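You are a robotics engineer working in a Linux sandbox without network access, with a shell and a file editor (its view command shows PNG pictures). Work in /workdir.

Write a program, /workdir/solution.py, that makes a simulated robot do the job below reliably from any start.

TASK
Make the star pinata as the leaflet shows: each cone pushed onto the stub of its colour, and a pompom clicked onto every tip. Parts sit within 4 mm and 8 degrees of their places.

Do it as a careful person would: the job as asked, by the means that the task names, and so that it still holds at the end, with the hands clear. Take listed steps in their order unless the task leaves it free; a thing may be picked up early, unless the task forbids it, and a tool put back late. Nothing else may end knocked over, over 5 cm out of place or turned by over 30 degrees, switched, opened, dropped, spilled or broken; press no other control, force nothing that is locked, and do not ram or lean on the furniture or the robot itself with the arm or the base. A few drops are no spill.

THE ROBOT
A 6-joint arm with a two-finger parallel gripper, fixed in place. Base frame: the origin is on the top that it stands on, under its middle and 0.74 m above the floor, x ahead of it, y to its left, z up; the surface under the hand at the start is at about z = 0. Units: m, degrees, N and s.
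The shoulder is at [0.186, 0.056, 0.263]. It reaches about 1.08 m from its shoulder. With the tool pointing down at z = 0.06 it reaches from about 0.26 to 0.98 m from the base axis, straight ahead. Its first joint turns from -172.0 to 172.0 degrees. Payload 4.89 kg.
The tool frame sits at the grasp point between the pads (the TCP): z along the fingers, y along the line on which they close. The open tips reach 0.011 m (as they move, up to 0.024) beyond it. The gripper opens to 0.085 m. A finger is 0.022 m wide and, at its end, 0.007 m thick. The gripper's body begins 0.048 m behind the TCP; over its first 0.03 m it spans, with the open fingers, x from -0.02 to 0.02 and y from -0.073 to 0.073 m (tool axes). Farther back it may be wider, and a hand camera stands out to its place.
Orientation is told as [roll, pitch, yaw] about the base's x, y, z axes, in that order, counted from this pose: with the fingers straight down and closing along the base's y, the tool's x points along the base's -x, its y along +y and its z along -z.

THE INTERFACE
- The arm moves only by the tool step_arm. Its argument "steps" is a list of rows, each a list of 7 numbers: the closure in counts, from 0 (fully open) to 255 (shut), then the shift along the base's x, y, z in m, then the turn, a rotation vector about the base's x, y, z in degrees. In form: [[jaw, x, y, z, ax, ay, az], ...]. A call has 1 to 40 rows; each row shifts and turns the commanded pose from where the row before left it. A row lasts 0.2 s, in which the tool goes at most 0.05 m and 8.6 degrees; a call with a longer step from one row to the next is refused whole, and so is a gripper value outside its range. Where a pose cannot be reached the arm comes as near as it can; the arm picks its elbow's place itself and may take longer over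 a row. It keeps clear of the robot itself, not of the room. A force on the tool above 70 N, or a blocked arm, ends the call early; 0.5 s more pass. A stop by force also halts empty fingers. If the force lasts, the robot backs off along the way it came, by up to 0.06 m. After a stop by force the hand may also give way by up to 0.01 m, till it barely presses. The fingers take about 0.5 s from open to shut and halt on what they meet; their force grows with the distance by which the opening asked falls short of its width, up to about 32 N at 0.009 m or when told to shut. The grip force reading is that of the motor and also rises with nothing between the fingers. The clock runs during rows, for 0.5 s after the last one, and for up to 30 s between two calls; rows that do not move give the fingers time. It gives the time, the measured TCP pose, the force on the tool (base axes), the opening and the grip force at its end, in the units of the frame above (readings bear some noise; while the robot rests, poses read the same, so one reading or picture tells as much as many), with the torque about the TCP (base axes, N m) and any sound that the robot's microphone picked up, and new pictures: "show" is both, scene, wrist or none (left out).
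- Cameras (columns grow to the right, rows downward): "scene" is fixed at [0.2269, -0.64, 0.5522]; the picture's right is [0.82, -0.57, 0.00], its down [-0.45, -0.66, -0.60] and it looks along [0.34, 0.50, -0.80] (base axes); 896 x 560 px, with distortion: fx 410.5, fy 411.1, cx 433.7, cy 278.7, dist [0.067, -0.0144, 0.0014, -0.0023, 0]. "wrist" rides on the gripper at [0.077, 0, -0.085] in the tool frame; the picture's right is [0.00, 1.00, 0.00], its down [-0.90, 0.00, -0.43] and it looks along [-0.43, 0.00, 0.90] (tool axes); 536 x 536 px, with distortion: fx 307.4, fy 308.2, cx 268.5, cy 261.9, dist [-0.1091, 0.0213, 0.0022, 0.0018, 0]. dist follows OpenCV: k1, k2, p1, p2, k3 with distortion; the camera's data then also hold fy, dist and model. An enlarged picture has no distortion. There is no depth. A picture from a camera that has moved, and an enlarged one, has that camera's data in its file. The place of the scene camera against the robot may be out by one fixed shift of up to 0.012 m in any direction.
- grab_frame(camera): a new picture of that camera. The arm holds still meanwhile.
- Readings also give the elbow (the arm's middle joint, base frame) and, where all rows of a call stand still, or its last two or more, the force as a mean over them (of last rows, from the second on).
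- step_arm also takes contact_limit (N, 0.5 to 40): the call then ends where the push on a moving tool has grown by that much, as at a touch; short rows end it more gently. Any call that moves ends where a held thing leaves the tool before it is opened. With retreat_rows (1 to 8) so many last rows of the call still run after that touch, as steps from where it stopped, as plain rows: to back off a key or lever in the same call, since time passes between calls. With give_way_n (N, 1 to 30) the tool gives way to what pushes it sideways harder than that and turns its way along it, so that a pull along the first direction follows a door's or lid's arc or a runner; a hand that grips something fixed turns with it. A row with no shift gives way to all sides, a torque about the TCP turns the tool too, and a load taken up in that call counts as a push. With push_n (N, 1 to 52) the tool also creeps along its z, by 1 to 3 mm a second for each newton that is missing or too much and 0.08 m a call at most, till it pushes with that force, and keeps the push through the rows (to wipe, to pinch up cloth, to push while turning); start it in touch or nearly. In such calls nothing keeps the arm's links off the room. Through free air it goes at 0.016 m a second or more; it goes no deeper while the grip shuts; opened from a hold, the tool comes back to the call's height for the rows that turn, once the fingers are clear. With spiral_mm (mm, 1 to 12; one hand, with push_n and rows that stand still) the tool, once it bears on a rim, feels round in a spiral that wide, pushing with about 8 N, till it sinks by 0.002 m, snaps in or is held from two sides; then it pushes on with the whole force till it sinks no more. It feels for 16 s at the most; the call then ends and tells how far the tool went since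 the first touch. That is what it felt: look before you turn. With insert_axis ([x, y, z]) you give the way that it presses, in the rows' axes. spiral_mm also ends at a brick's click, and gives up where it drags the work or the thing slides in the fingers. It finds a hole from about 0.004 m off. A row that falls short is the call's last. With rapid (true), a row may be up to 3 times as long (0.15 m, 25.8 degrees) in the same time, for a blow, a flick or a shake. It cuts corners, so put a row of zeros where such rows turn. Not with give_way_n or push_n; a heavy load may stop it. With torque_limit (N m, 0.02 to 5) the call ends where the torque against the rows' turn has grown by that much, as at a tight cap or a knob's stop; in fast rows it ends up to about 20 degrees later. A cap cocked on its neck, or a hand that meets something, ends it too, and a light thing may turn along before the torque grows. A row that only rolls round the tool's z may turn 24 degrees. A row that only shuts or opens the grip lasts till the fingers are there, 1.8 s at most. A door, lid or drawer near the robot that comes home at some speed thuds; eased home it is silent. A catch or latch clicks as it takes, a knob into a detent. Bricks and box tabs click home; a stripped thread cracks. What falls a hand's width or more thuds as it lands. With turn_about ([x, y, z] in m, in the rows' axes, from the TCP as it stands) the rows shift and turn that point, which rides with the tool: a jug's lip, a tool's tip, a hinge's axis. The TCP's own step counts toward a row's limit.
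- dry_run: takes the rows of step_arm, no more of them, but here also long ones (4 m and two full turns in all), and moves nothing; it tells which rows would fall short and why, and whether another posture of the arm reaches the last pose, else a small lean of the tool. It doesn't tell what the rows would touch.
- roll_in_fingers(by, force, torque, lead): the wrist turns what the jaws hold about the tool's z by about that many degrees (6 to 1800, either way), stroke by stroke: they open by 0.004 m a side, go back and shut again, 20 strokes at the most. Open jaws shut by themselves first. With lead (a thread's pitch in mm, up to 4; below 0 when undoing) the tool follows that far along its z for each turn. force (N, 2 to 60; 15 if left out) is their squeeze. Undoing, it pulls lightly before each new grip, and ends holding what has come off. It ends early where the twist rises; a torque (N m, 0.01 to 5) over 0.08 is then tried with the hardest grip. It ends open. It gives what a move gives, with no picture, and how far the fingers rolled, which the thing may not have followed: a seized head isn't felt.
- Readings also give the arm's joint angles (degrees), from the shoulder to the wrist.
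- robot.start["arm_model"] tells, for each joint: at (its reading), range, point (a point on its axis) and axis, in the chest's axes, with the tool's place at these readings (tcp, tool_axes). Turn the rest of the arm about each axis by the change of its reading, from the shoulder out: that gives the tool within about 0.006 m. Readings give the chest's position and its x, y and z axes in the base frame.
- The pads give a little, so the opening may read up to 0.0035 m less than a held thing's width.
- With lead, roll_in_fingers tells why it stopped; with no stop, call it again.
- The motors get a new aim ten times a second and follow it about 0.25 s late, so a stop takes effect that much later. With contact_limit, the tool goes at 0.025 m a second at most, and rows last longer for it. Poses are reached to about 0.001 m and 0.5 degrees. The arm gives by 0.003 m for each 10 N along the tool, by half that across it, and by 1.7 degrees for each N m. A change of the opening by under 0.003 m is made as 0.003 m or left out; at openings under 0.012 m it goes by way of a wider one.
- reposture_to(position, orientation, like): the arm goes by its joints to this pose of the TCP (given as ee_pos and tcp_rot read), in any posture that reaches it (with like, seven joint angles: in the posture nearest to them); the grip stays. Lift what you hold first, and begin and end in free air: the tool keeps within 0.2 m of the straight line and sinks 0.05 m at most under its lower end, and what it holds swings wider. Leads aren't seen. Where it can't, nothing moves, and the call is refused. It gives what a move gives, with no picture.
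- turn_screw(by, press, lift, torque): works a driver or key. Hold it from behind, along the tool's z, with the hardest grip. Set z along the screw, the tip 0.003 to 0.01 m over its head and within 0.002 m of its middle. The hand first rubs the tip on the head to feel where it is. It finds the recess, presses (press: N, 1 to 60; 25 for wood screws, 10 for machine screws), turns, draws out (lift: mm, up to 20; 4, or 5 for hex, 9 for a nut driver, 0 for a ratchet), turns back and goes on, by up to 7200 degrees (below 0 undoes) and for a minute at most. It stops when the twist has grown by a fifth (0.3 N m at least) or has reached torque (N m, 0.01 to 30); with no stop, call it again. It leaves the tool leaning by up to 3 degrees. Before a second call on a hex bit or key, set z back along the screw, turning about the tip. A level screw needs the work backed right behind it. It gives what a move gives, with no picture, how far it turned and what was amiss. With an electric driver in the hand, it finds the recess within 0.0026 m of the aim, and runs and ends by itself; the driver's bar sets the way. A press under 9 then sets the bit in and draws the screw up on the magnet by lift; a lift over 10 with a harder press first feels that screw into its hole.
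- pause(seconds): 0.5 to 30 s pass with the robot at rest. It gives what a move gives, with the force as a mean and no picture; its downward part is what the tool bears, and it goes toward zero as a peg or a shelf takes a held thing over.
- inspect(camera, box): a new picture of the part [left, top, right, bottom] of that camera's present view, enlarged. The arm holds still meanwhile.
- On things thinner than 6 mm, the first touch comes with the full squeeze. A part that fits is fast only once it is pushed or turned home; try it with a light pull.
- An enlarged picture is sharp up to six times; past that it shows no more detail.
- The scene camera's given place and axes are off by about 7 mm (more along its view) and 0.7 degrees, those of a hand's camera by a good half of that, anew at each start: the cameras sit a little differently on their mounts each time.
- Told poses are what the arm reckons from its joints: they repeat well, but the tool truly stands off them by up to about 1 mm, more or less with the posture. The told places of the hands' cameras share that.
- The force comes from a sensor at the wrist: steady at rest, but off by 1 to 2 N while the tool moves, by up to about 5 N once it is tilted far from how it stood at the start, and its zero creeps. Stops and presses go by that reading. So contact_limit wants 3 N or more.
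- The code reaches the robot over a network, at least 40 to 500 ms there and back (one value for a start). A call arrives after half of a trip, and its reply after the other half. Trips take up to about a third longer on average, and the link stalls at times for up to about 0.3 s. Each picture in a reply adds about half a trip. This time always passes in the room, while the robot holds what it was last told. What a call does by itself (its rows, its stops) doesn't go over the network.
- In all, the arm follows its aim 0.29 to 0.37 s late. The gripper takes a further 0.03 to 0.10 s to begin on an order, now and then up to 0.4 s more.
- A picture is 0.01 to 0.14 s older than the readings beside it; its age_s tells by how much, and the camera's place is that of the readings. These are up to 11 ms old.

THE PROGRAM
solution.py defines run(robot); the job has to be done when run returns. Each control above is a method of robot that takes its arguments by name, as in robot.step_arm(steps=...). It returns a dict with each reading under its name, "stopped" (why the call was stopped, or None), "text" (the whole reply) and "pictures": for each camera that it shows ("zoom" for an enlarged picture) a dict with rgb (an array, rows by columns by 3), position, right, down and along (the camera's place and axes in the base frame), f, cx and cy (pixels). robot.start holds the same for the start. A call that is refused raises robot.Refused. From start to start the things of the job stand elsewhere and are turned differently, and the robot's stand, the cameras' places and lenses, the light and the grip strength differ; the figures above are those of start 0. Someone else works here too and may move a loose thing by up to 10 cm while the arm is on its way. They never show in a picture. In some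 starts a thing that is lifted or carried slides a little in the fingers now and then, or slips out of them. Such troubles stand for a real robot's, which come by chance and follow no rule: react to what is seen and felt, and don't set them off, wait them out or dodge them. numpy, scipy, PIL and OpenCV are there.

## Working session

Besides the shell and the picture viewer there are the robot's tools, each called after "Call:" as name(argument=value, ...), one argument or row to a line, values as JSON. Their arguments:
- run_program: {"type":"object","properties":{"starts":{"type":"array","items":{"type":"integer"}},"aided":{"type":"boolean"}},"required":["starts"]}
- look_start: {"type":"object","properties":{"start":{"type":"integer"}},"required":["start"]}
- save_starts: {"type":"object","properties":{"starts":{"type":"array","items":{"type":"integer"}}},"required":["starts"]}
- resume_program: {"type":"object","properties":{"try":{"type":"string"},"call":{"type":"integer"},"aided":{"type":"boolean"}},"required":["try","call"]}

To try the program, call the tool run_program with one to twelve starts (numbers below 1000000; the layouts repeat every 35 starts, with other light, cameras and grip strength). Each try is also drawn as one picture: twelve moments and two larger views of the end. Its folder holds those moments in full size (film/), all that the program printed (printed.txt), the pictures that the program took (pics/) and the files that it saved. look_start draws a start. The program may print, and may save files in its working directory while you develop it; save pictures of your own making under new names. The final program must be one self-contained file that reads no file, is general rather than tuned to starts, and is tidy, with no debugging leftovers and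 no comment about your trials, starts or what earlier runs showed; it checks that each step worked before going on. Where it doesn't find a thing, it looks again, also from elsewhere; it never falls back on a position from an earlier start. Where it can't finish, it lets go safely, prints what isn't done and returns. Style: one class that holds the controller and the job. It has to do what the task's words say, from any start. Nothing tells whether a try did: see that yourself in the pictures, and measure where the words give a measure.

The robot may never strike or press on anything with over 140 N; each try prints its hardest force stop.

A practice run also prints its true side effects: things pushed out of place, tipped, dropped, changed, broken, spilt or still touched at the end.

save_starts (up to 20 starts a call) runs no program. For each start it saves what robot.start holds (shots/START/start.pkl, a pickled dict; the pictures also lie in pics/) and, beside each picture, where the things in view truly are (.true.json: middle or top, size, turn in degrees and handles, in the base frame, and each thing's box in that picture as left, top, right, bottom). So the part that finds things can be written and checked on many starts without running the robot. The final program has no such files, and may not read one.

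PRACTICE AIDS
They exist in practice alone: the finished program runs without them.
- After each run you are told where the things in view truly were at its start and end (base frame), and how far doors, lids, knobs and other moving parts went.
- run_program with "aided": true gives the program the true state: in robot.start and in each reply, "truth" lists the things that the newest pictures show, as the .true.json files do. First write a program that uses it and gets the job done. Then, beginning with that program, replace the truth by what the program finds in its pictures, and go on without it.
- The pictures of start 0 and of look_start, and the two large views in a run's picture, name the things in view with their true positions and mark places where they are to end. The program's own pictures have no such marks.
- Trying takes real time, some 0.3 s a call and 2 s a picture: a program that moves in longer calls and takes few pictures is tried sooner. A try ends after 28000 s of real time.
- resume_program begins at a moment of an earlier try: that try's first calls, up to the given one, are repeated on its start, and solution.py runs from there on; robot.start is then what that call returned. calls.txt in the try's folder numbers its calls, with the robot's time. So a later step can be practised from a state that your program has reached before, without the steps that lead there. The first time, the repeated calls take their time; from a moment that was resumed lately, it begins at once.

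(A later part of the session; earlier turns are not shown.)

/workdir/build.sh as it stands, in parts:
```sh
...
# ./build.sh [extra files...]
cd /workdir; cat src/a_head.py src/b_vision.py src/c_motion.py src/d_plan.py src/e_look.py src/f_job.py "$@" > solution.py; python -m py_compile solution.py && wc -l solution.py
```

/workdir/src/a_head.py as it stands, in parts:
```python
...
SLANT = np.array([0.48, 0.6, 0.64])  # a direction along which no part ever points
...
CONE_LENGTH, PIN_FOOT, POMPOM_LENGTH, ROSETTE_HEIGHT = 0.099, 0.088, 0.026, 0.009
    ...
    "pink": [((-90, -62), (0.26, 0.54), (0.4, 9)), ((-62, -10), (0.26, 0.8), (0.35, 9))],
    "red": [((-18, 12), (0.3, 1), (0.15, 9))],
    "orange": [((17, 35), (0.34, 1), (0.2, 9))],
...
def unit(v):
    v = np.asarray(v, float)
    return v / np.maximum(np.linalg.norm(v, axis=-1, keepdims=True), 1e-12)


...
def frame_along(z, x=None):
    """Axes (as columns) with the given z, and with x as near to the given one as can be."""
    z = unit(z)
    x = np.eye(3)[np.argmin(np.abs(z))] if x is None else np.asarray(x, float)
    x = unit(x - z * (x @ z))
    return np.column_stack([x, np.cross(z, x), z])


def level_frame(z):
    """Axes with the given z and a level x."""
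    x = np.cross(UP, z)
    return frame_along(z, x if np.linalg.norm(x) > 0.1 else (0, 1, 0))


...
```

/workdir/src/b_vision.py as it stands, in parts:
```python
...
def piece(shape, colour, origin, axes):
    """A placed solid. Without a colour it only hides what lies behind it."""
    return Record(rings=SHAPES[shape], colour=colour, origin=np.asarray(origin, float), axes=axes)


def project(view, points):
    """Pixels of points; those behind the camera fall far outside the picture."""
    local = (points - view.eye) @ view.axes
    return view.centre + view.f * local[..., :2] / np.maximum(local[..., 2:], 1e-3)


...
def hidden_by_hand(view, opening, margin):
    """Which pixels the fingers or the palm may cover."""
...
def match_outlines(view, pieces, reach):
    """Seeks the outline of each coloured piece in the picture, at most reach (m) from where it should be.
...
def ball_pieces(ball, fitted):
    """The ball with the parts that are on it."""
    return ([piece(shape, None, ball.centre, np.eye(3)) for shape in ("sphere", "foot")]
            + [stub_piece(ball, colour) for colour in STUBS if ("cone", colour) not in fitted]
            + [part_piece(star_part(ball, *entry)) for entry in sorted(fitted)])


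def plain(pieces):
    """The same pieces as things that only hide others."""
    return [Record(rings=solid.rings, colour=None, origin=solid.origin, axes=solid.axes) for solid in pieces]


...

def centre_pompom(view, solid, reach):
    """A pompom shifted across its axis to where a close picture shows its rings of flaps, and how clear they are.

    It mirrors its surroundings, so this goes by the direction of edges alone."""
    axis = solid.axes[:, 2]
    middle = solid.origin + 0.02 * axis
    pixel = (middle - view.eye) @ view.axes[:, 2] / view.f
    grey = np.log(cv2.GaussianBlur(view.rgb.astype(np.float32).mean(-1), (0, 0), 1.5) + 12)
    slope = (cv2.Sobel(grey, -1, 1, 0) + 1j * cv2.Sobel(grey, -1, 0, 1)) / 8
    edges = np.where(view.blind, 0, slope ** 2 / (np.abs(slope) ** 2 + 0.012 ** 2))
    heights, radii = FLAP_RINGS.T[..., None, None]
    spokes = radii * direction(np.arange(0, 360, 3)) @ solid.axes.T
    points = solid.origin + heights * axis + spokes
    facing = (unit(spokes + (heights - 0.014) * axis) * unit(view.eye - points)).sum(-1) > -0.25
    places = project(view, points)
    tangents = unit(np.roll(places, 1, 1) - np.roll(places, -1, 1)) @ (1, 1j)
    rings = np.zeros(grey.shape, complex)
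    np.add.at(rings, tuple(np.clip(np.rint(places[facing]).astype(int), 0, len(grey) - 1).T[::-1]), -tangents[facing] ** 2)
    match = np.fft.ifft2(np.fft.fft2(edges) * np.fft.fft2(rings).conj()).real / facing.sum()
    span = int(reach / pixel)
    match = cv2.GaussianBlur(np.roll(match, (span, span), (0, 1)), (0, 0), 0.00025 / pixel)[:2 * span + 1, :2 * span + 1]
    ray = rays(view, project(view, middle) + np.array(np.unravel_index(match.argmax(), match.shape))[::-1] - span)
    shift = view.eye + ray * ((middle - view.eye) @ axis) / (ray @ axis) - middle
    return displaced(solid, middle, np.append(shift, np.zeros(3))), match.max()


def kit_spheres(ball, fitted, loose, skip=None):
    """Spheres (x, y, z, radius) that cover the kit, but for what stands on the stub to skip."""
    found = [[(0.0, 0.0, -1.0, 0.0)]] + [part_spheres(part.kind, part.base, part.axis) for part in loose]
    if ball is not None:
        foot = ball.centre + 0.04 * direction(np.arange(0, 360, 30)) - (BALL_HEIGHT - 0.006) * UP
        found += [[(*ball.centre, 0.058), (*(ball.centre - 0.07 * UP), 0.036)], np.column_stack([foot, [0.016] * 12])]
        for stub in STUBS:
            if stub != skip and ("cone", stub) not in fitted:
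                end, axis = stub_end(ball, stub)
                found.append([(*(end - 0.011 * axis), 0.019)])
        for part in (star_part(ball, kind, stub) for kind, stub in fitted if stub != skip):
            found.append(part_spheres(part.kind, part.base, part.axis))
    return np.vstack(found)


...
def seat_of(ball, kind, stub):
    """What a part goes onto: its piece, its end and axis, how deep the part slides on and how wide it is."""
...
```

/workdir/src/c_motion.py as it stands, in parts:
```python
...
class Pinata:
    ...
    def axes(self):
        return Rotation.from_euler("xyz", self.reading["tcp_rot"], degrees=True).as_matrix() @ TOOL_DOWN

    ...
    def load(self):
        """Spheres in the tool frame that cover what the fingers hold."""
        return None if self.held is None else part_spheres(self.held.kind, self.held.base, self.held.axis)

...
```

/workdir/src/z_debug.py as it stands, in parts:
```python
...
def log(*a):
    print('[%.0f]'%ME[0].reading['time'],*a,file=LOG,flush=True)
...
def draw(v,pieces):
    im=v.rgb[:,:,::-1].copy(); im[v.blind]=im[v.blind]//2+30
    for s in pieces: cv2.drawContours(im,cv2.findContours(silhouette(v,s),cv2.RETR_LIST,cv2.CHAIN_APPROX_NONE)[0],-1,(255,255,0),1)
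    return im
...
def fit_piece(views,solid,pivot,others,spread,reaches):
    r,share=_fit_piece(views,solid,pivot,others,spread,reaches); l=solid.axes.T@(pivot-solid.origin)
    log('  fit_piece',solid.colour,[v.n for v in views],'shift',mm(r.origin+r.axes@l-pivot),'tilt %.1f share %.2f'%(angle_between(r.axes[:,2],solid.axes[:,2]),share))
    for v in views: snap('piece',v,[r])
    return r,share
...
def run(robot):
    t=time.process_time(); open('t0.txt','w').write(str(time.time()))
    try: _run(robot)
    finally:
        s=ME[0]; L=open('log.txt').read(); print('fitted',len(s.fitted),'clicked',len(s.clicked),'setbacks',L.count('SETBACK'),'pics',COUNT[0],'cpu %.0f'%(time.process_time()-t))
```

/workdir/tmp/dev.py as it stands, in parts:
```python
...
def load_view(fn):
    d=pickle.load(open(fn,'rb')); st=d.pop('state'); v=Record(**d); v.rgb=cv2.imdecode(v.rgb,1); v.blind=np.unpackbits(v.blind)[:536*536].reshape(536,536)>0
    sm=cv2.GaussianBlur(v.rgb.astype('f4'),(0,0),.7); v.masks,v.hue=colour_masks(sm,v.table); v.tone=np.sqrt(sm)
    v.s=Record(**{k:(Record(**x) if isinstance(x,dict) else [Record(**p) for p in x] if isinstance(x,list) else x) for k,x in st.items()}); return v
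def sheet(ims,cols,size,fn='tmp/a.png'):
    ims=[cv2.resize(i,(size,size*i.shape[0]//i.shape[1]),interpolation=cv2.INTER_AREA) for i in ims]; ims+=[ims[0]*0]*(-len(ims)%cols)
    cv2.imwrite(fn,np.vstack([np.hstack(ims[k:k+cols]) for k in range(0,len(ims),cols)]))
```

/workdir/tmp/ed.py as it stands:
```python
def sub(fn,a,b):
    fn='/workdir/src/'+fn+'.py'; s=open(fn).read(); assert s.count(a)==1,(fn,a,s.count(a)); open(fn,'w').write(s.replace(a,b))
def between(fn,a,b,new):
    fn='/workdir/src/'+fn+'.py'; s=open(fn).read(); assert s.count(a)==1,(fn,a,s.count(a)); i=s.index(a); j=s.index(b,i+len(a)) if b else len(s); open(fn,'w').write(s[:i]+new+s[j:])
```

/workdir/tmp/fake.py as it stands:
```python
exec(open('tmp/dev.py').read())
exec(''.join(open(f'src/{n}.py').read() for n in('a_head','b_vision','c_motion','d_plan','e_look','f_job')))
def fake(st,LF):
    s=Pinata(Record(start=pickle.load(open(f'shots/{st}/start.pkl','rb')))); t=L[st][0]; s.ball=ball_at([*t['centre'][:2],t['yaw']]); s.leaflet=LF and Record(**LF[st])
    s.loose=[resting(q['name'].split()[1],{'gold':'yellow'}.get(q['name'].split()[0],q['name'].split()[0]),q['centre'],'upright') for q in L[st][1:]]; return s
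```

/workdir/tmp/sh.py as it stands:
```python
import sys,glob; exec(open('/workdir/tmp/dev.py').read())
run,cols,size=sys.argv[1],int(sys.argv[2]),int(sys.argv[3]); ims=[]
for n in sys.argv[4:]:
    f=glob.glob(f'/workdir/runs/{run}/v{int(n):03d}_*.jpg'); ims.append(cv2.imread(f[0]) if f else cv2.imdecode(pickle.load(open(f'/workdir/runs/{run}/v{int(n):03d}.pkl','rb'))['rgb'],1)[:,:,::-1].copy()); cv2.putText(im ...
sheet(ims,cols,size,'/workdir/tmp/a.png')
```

```bash
cd /workdir && for r in runs/024_*; do echo $r; awk '/ fit \(/{k=$3 $4} / slide /{printf "%s %s %s%s | ",substr(k,3,2) substr(k,length(k)-7,6),$3,$5,$6}END{print ""}' $r/log.txt | tr -d "'," ; done
```

```text
runs/024_start0
cogreen 19.6/20.0 [0.60.4] | cored 12.2/20.0 [0.2-2.1] | cored 20.5/20.0 [0.91.6] | copurple 19.8/20.0 [-0.10.1] | coyellow 20.4/20.0 [-0.21.1] | coblue 20.0/20.0 [0.10.0] | coorange 19.7/20.0 [0.20.8] | ropink 29.2/29.0 [-0.6-0.1] | copink 19.6/20.0 [-0.4-0.9] | popink 11.3/11.0 [0.00.2] | pored 8.5/11.0 [-0.50.4] | pogreen 9.9/11.0 [-0.7-0.1] | popurple 9.9/11.0 [0.60.3] | poyellow 11.1/11.0 [-0.30.3] | poblue 11.5/11.0 [-0.20.8] | poorange 10.0/11.0 [1.20.7] | 
runs/024_start1
cored 2.5/20.0 [0.1-1.2] | cored 19.3/20.0 [-1.7-1.9] | cogreen 19.3/20.0 [0.40.4] | copurple 19.6/20.0 [-0.01.4] | coblue 21.4/20.0 [0.1-0.3] | coorange 20.1/20.0 [0.80.4] | coyellow 20.8/20.0 [-1.01.1] | ropink 28.9/29.0 [0.50.0] | copink 20.1/20.0 [0.9-0.4] | popink 11.2/11.0 [-0.00.1] | pogreen 11.5/11.0 [0.20.0] | popurple 11.1/11.0 [0.61.1] | pored 11.2/11.0 [-0.3-0.3] | poyellow 12.6/11.0 [0.40.3] | poblue 11.7/11.0 [0.10.9] | poorange 5.2/11.0 [-0.9-1.3] | poorange 6.1/11.0 [1.31.0] | poorange 6.8/11.0 [1.40.3] | poorange 8.7/11.0 [-0.50.9] | 
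runs/024_start2
cored 20.4/20.0 [3.2-3.0] | cogreen 19.9/20.0 [0.60.0] | copurple 20.4/20.0 [1.10.9] | coyellow 19.5/20.0 [-0.50.3] | coorange 20.0/20.0 [-0.71.4] | coblue 19.4/20.0 [-0.30.5] | ropink 28.3/29.0 [-0.10.5] | copink 20.4/20.0 [0.50.1] | popink 12.5/11.0 [0.1-0.4] | pogreen 11.1/11.0 [1.00.2] | popurple 11.8/11.0 [-0.5-0.2] | pored 12.0/11.0 [0.30.3] | poorange 11.0/11.0 [0.40.6] | poyellow 10.9/11.0 [-0.00.0] | poblue 10.5/11.0 [-0.6-0.4] | 
runs/024_start3
copurple 20.5/20.0 [0.41.3] | cogreen 20.3/20.0 [-0.20.8] | cored 19.5/20.0 [-0.60.8] | coorange 21.0/20.0 [-0.40.9] | coyellow 19.5/20.0 [-0.10.8] | coblue 21.1/20.0 [-0.40.5] | ropink 28.5/29.0 [-0.1-1.1] | copink 19.7/20.0 [-0.20.1] | popink 10.5/11.0 [0.4-0.3] | pogreen 10.5/11.0 [-0.90.2] | pored 10.1/11.0 [0.2-0.2] | popurple 11.0/11.0 [-0.30.9] | poyellow 11.4/11.0 [0.20.4] | poblue 11.8/11.0 [-0.20.8] | poorange 13.4/11.0 [-0.10.1] | 
runs/024_start4
cored 2.4/20.0 [-0.9-1.8] | cored 18.8/20.0 [-0.10.3] | cogreen 13.9/20.0 [0.0-1.2] | cogreen 19.1/20.0 [0.30.8] | copurple 19.6/20.0 [1.30.6] | coyellow 20.7/20.0 [0.40.0] | coorange 19.6/20.0 [-0.5-0.2] | coblue 20.7/20.0 [-0.90.3] | ropink 28.3/29.0 [-0.50.6] | copink 19.9/20.0 [-1.0-0.1] | popink 10.9/11.0 [-0.60.2] | pogreen 12.3/11.0 [1.13.0] | pored 9.9/11.0 [-0.6-1.5] | popurple 10.4/11.0 [-1.1-0.4] | poyellow 10.5/11.0 [-2.11.0] | poblue 11.6/11.0 [0.7-0.2] | poorange 12.1/11.0 [0.30.9] | 
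runs/024_start6
copurple 19.4/20.0 [0.10.0] | cored 0.6/20.0 [-0.01.0] | cored 22.0/20.0 [0.3-2.7] | cogreen 20.3/20.0 [0.11.1] | coyellow 19.7/20.0 [0.40.2] | coorange 20.3/20.0 [1.8-0.1] | coblue 20.4/20.0 [-0.00.7] | ropink 28.4/29.0 [-0.4-0.2] | copink 20.8/20.0 [-1.20.3] | popink 9.8/11.0 [-0.4-0.7] | pogreen 12.8/11.0 [-0.20.5] | popurple 10.4/11.0 [0.7-0.5] | pored 8.7/11.0 [0.30.3] | poorange 11.7/11.0 [0.30.4] | poyellow 10.7/11.0 [0.3-0.2] | poblue 12.6/11.0 [-0.2-0.5] | 
```

```bash
cd /workdir && cat > tmp/sh2.py <<'E'
import sys,glob; exec(open('/workdir/tmp/dev.py').read())
cols,size=int(sys.argv[1]),int(sys.argv[2]); ims=[]
for a in sys.argv[3:]:
    if '_' in a: run=a.replace('_','_start'); continue
    raw=a.endswith('r'); n=a.rstrip('r')
    f=[] if raw else glob.glob(f'/workdir/runs/{run}/v{int(n):03d}_*.jpg'); ims.append(cv2.imread(f[0]) if f else cv2.imdecode(pickle.load(open(f'/workdir/runs/{run}/v{int(n):03d}.pkl','rb'))['rgb'],1)[:,:,::-1].copy()); cv2.putText(ims[-1],run[9:]+':'+n,(5,25),0,.8,(0,255,255),2)
sheet(ims,cols,size,'/workdir/tmp/a.png')
E
python tmp/sh2.py 4 300 024_0 47 024_1 27 024_4 27 024_6 35 024_1 89 90 024_6 86 87 024_1 160 161 162 163;  awk -F'[][]' '$2>=1370 && $2<=1440' runs/024_start1/log.txt | cut -c1-330
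```

```text
[1373] pick ('pompom', 'white', 'upright', [407.5, -780.6], 42)
[1378]   refit 159 [-1.0, -0.6] share 0.78
[1384]   rings 160 [-0.8, -0.9] 0.23
[1384] pick -> (0.0235, 17.5)
[1384] fit ('pompom', 'orange')
[1395]   fit_piece orange [161, 162] shift [-2.9, 0.5, 1.4] tilt 0.3 share 0.71
[1397]   rings 163 [1.9, 0.3] 0.17
[1418]   slide 5.2/11.0 end(h,v) [-0.9, -1.3] -1(0.1,-0.3):-0.1(-0.5,-1.2) 0(-0.8,0.1):-0.3(-0.7,-1.6) 1(0.3,-1.1):-0.4(-0.5,-1.1) 2(-0.6,-0.7):-0.3(-0.4,-1.0) 3(-0.4,-0.6):-0.9(-0.1,-0.8) 3(-0.3,-1.5):2.1(0.4,0.2) 4(-0.4,-1.4):2.0(0.5,0.1) 5(-0.9,-1.2):4.7(0.3,-0.2) 5(-0.9,-1.3):4.2(0.3,-0.1)
[1439]   slide 6.1/11.0 end(h,v) [1.3, 1.0] -1(0.4,-0.0):-0.6(0.4,0.8) -0(-0.4,0.4):-0.5(0.8,0.5) 5(-0.0,0.2):2.5(0.8,0.6) 6(1.3,1.0):3.6(0.3,1.6)
```

View /workdir/tmp/a.png

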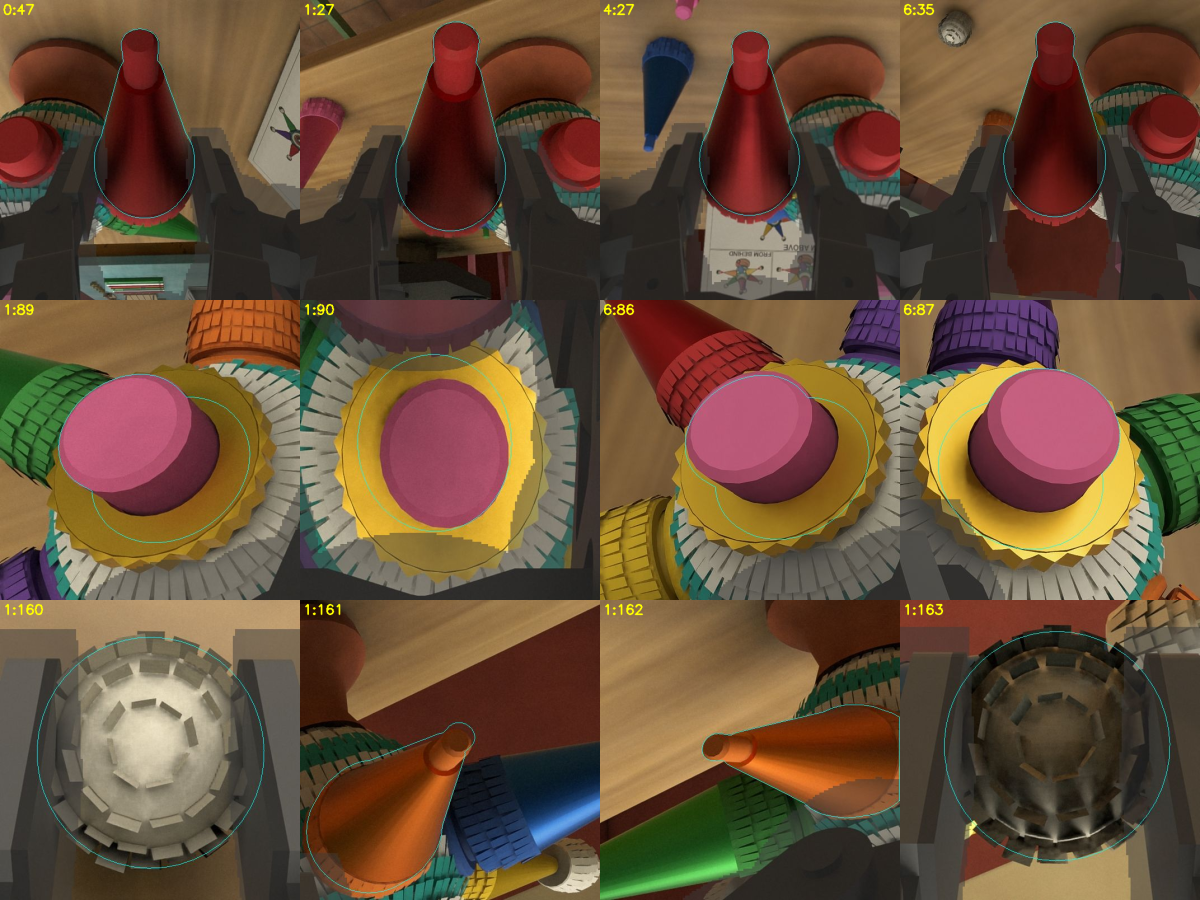

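```bash
cd /workdir && python - <<'E'
exec(open('tmp/fake.py').read())
ims=[]
for r,n,c in (('0',47,'red'),('6',35,'red'),('1',161,'orange'),('1',162,'orange')):
    v=load_view(f'runs/024_start{r}/v{n:03d}.pkl'); im=v.rgb[:,:,::-1].copy(); m=v.masks[c]; im[m]=im[m]//2+[0,110,0]; ims.append(im)
    if c=='red':
        hs=cv2.cvtColor((cv2.GaussianBlur(v.rgb.astype('f4'),(0,0),.7)/v.table).astype('f4'),cv2.COLOR_RGB2HSV); print(v.table,[hs[y,262].round(2).tolist() for y in (90,200,340,385,395)])
for n in (165,167,168,169,172,173,178,179): ims.append(load_view(f'runs/024_start1/v{n:03d}.pkl').rgb[:,:,::-1])
sheet(ims,4,300)
E
```

```text
[127. 100.  65.] [[345.1099853515625, 0.6800000071525574, 0.7799999713897705], [356.2200012207031, 0.8600000143051147, 0.5299999713897705], [346.54998779296875, 0.6299999952316284, 0.7900000214576721], [339.0899963378906, 0.5699999928474426, 0.75], [337.739990234375, 0.550000011920929, 1.25]]
[136. 104.  67.] [[342.80999755859375, 0.6100000143051147, 0.8100000023841858], [357.260009765625, 0.9100000262260437, 0.30000001192092896], [350.9200134277344, 0.6600000262260437, 0.8199999928474426], [336.5799865722656, 0.5400000214576721, 0.8299999833106995], [339.7200012207031, 0.5699999928474426, 1.1100000143051147]]
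```

View /workdir/tmp/a.png

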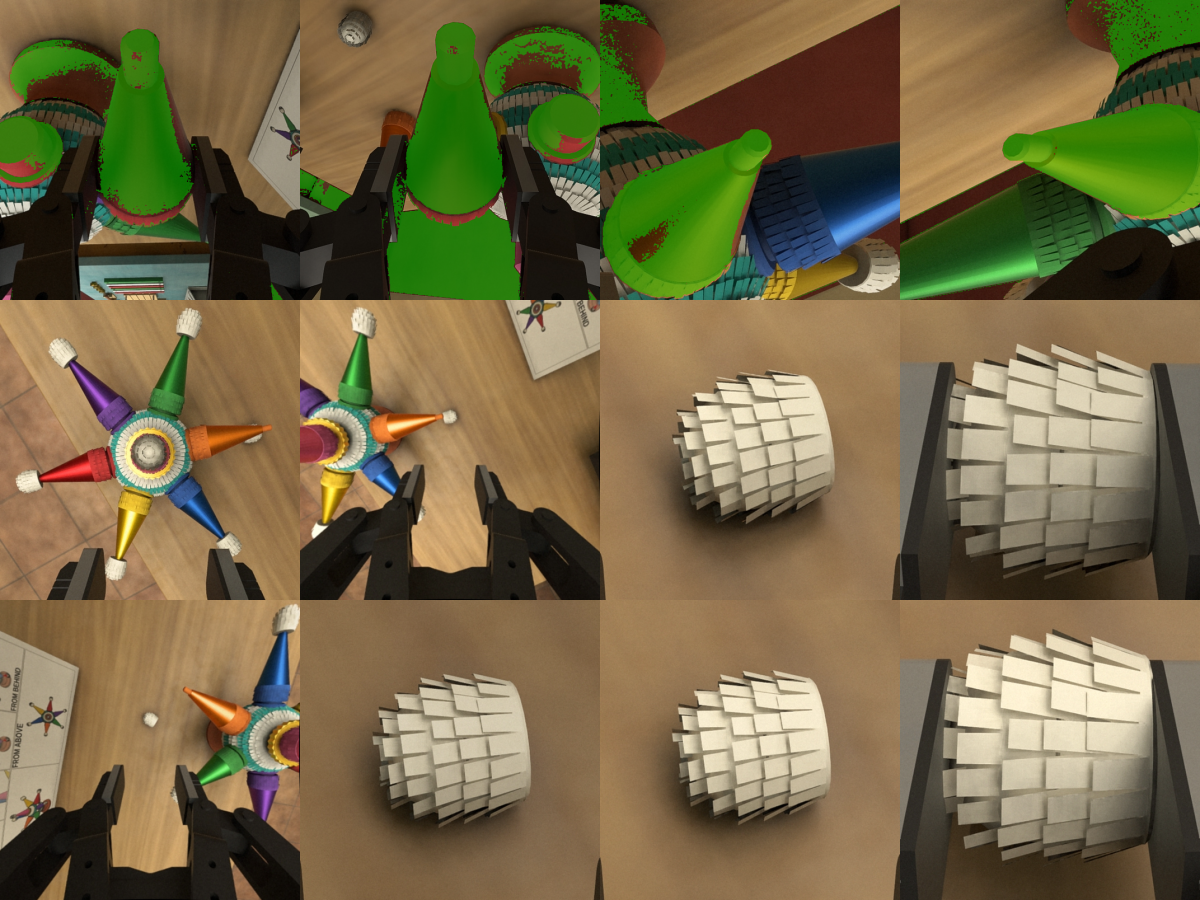

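```bash
cd /workdir && python - <<'E'
exec(open('/workdir/tmp/ed.py').read())
sub('a_head','"red": [((-18, 12), (0.3, 1), (0.15, 9))]','"red": [((-30, 12), (0.3, 1), (0.1, 9))]')
E
cat > tmp/t_pin.py <<'E'
exec(open('tmp/fake.py').read())
import re
def cases(runs,kind='pompom'):
  for run in runs:
    lines=open(run+'/log.txt').read().split('\n')
    for i,line in enumerate(lines):
        m=re.search(r'fit_piece (\w+) \[(\d+), (\d+)\]',line)
        if m:
            V=[load_view(f'{run}/v{int(m[k]):03d}.pkl') for k in (2,3)]
            if V[0].s.held.kind==kind: yield run,m[1],V,lines[i+2]
if __name__=='__main__':
  for run,stub,V,nxt in cases(['runs/024_start1']):
    if stub!='orange': continue
    s=V[0].s; seat=seat_of(s.ball,'pompom',stub); others=plain([q for q in ball_pieces(s.ball,s.fitted) if q.colour!=stub]); A=level_frame(seat.axis)
    for R in ((0.007,),(0.007,0.004),(0.007,0.004,0.002),(0.007,0.004,0.002,0.001),(0.007,0.004,0.004,0.002,0.002,0.002,0.001),(0.004,0.002,0.002,0.001)):
        r,sh=fit_piece(V,seat.piece,seat.end,others,(0.004,0.003,3.0),R); print(R,((r.origin+CONE_LENGTH*r.axes[:,2]-seat.end)@A*1e3).round(1),round(sh,2))
    r,sh=fit_piece(V,seat.piece,seat.end,others,(0.004,0.003,3.0),(0.007,0.004,0.002,0.001)); ims=[]
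    for v in V:
        im=draw(v,[r])
        for idx,local,normals,gap,pixel in match_outlines(v,[r]+others,0.002):
            p=project(v,r.origin+local@r.axes.T)
            for a,n,g in zip(p,normals,gap): cv2.circle(im,tuple(int(x) for x in a+n*np.nan_to_num(g)),2,(0,0,255) if np.isnan(g) else (0,255,0),-1)
        ims.append(im)
    sheet(ims,2,536); print([ (t['name'],t['centre']) for t in V[0].truth if 'orange' in t['name']], r.origin+0.0495*r.axes[:,2])
E
python tmp/t_pin.py
```

```text
(0.007,) [0.8 1.1 1.6] 0.72
(0.007, 0.004) [0.6 1.1 2.1] 0.72
(0.007, 0.004, 0.002) [0.5 1.1 2.8] 0.65
(0.007, 0.004, 0.002, 0.001) [0.4 1.1 3.1] 0.72
(0.007, 0.004, 0.004, 0.002, 0.002, 0.002, 0.001) [0.4 1.  3. ] 0.74
(0.004, 0.002, 0.002, 0.001) [0.3 1.  3.1] 0.74
[('orange cone', [0.393, -0.427, 0.117])] [ 0.3908 -0.4242  0.1179]
```

View /workdir/tmp/a.png

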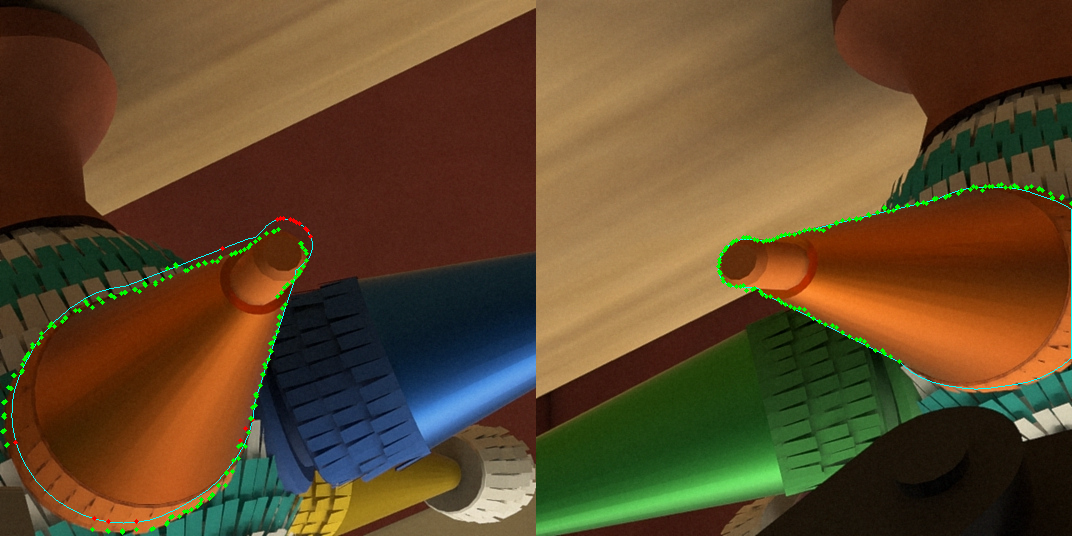

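```bash
cd /workdir && cat > tmp/t_pin2.py <<'E'
__name__='x'; exec(open('tmp/t_pin.py').read())
for run in sorted(glob.glob(sys.argv[1])):
  print(run[-8:],end=': ')
  for _,stub,V,nxt in cases([run]):
    s=V[0].s; seat=seat_of(s.ball,'pompom',stub); others=plain([q for q in ball_pieces(s.ball,s.fitted) if q.colour!=stub]); A=level_frame(seat.axis)
    r,sh=fit_piece(V,seat.piece,seat.end,others,(0.004,0.003,3.0),(0.007,0.004,0.002,0.001)); tip=r.origin+CONE_LENGTH*r.axes[:,2]; T=[]
    for v in V:
        q,sh1=fit_piece([v],r,tip,others,(0.004,0.0003,0.3),(0.003,0.002,0.001)); T.append(q.origin+CONE_LENGTH*q.axes[:,2])
    d=[unit(t-v.eye) for t,v in zip(T,V)]; n=unit(np.cross(*d)); ax=V[0].tool[1]; n*=np.sign(n@ax[:,0]+0.3*n@ax[:,1]); b=(V[1].eye-V[0].eye)@ax
    print('%s %.1f (%.2f)'%(stub[:3],(T[1]-T[0])@n*1e3*np.sign(b[1]),sh),end=' | ')
  print([round(x,2) for x in s.mount*[1e3,1e3,1e3,1,1,1]])
E
python tmp/t_pin2.py 'runs/024_*'; grep -n "^\(99[0-9]\|98[0-9]\|97[0-9]\) " runs/024_start1/calls.txt | awk '$2>1383 && $2<1399' | tr '\n' ';'
```

```text
4_start0: pin -0.5 (0.91) | red -1.2 (0.69) | gre -0.4 (0.74) | pur -0.4 (0.87) | yel -1.1 (0.82) | blu -0.7 (0.88) | ora -0.3 (0.93) | [np.float64(1.31), np.float64(0.89), np.float64(-5.45), np.float64(-0.26), np.float64(0.01), np.float64(-0.97)]
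4_start1: pin 0.9 (0.92) | gre 1.1 (0.70) | pur 0.7 (0.80) | red 1.0 (0.74) | yel 1.0 (0.84) | blu 1.4 (0.69) | ora 1.3 (0.72) | [np.float64(-2.28), np.float64(-0.22), np.float64(2.4), np.float64(-0.31), np.float64(-0.16), np.float64(0.02)]
4_start2: pin -0.2 (0.70) | gre -0.1 (0.56) | pur -0.1 (0.68) | red -0.3 (0.80) | ora -0.1 (0.84) | yel -0.4 (0.99) | blu -0.2 (0.87) | [np.float64(2.43), np.float64(1.48), np.float64(-5.91), np.float64(0.02), np.float64(0.26), np.float64(-0.1)]
4_start3: pin -0.3 (0.78) | gre -0.9 (0.60) | red -0.4 (0.74) | pur -0.4 (0.98) | yel -0.7 (0.88) | blu -0.4 (0.66) | ora -0.2 (0.96) | [np.float64(2.78), np.float64(-2.37), np.float64(-3.64), np.float64(0.5), np.float64(-0.54), np.float64(0.04)]
4_start4: pin 0.5 (0.98) | gre 0.8 (0.73) | red 0.7 (0.94) | pur 0.4 (0.68) | yel 0.6 (0.85) | blu 0.6 (0.91) | ora 0.3 (1.00) | [np.float64(0.81), np.float64(-0.44), np.float64(-7.9), np.float64(-0.57), np.float64(0.18), np.float64(0.21)]
4_start6: pin 0.7 (0.78) | gre 1.2 (0.69) | pur 1.2 (0.67) | red 0.9 (0.72) | ora 0.8 (0.90) | yel 0.5 (0.96) | blu 0.7 (0.82) | [np.float64(0.07), np.float64(-0.17), np.float64(-4.35), np.float64(-0.09), np.float64(-0.31), np.float64(0.45)]
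```

```bash
cd /workdir && for r in runs/024_*; do echo -n "${r: -7}: "; awk '/ pick \(/{f=1} / rings /{ if(!f) printf "%s %s%s %s | ",$3,$4,$5,$6; f=0}END{print ""}' $r/log.txt | cut -c1-230; done; python - <<'E'
exec(open('tmp/fake.py').read())
src=open('src/b_vision.py').read(); a=src.index('def centre_pompom'); b=src.index('def kit_spheres')
exec(src[a:b].replace('match.max()\n','match\n'))
ims=[]
for r,n in ((1,163),(1,160),(4,139)):
    v=load_view(f'runs/024_start{r}/v{n:03d}.pkl'); h=v.s.held; tcp,ax=v.tool; v.blind=hidden_by_hand(v,v.s.width,0.0015)
    s,m=centre_pompom(v,piece('pompom','white',tcp+ax@h.base,frame_along(ax@h.axis,SLANT)),0.005)
    ims+=[(255*(v.rgb[:,:,::-1]/255)**.55).astype('u1'),cv2.resize(cv2.applyColorMap(np.clip(m*1000,0,255).astype('u1'),cv2.COLORMAP_JET),(536,536))]
sheet(ims[::2]+ims[1::2],3,380)
E
```

```text
_start0: 130 [0.3,0.2] 0.28 | 140 [-1.1,0.2] 0.24 | 150 [0.5,0.9] 0.20 | 160 [-0.2,-0.1] 0.23 | 170 [0.4,0.6] 0.25 | 180 [0.7,0.3] 0.25 | 202 [-1.4,0.6] 0.24 | 
_start1: 103 [-0.0,0.3] 0.25 | 113 [1.4,-0.5] 0.19 | 123 [0.4,-0.8] 0.27 | 133 [-0.1,-0.6] 0.19 | 143 [-0.2,-0.0] 0.20 | 153 [0.2,-0.4] 0.20 | 163 [1.9,0.3] 0.17 | 
_start2: 89 [0.0,0.2] 0.25 | 99 [-1.3,-0.4] 0.24 | 129 [0.6,0.7] 0.21 | 139 [-0.1,0.4] 0.17 | 149 [-1.3,0.1] 0.25 | 159 [-0.1,-0.5] 0.25 | 169 [-1.1,-0.4] 0.26 | 
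_start3: 92 [0.3,0.5] 0.25 | 102 [0.7,0.7] 0.20 | 112 [-0.1,0.2] 0.24 | 122 [0.8,-0.3] 0.25 | 132 [-1.6,0.2] 0.19 | 142 [-1.3,-0.5] 0.17 | 152 [0.1,0.3] 0.17 | 
_start4: 109 [0.2,-0.2] 0.26 | 119 [1.3,-0.5] 0.21 | 129 [0.6,-0.2] 0.22 | 139 [0.8,0.5] 0.22 | 149 [-0.4,-0.7] 0.16 | 159 [0.9,0.8] 0.26 | 181 [1.1,0.4] 0.28 | 
_start6: 108 [0.3,-0.1] 0.28 | 118 [0.7,0.3] 0.20 | 128 [0.9,0.4] 0.19 | 138 [0.4,0.5] 0.27 | 148 [1.3,-0.7] 0.22 | 158 [0.1,0.7] 0.25 | 173 [0.1,0.4] 0.25 | 
```

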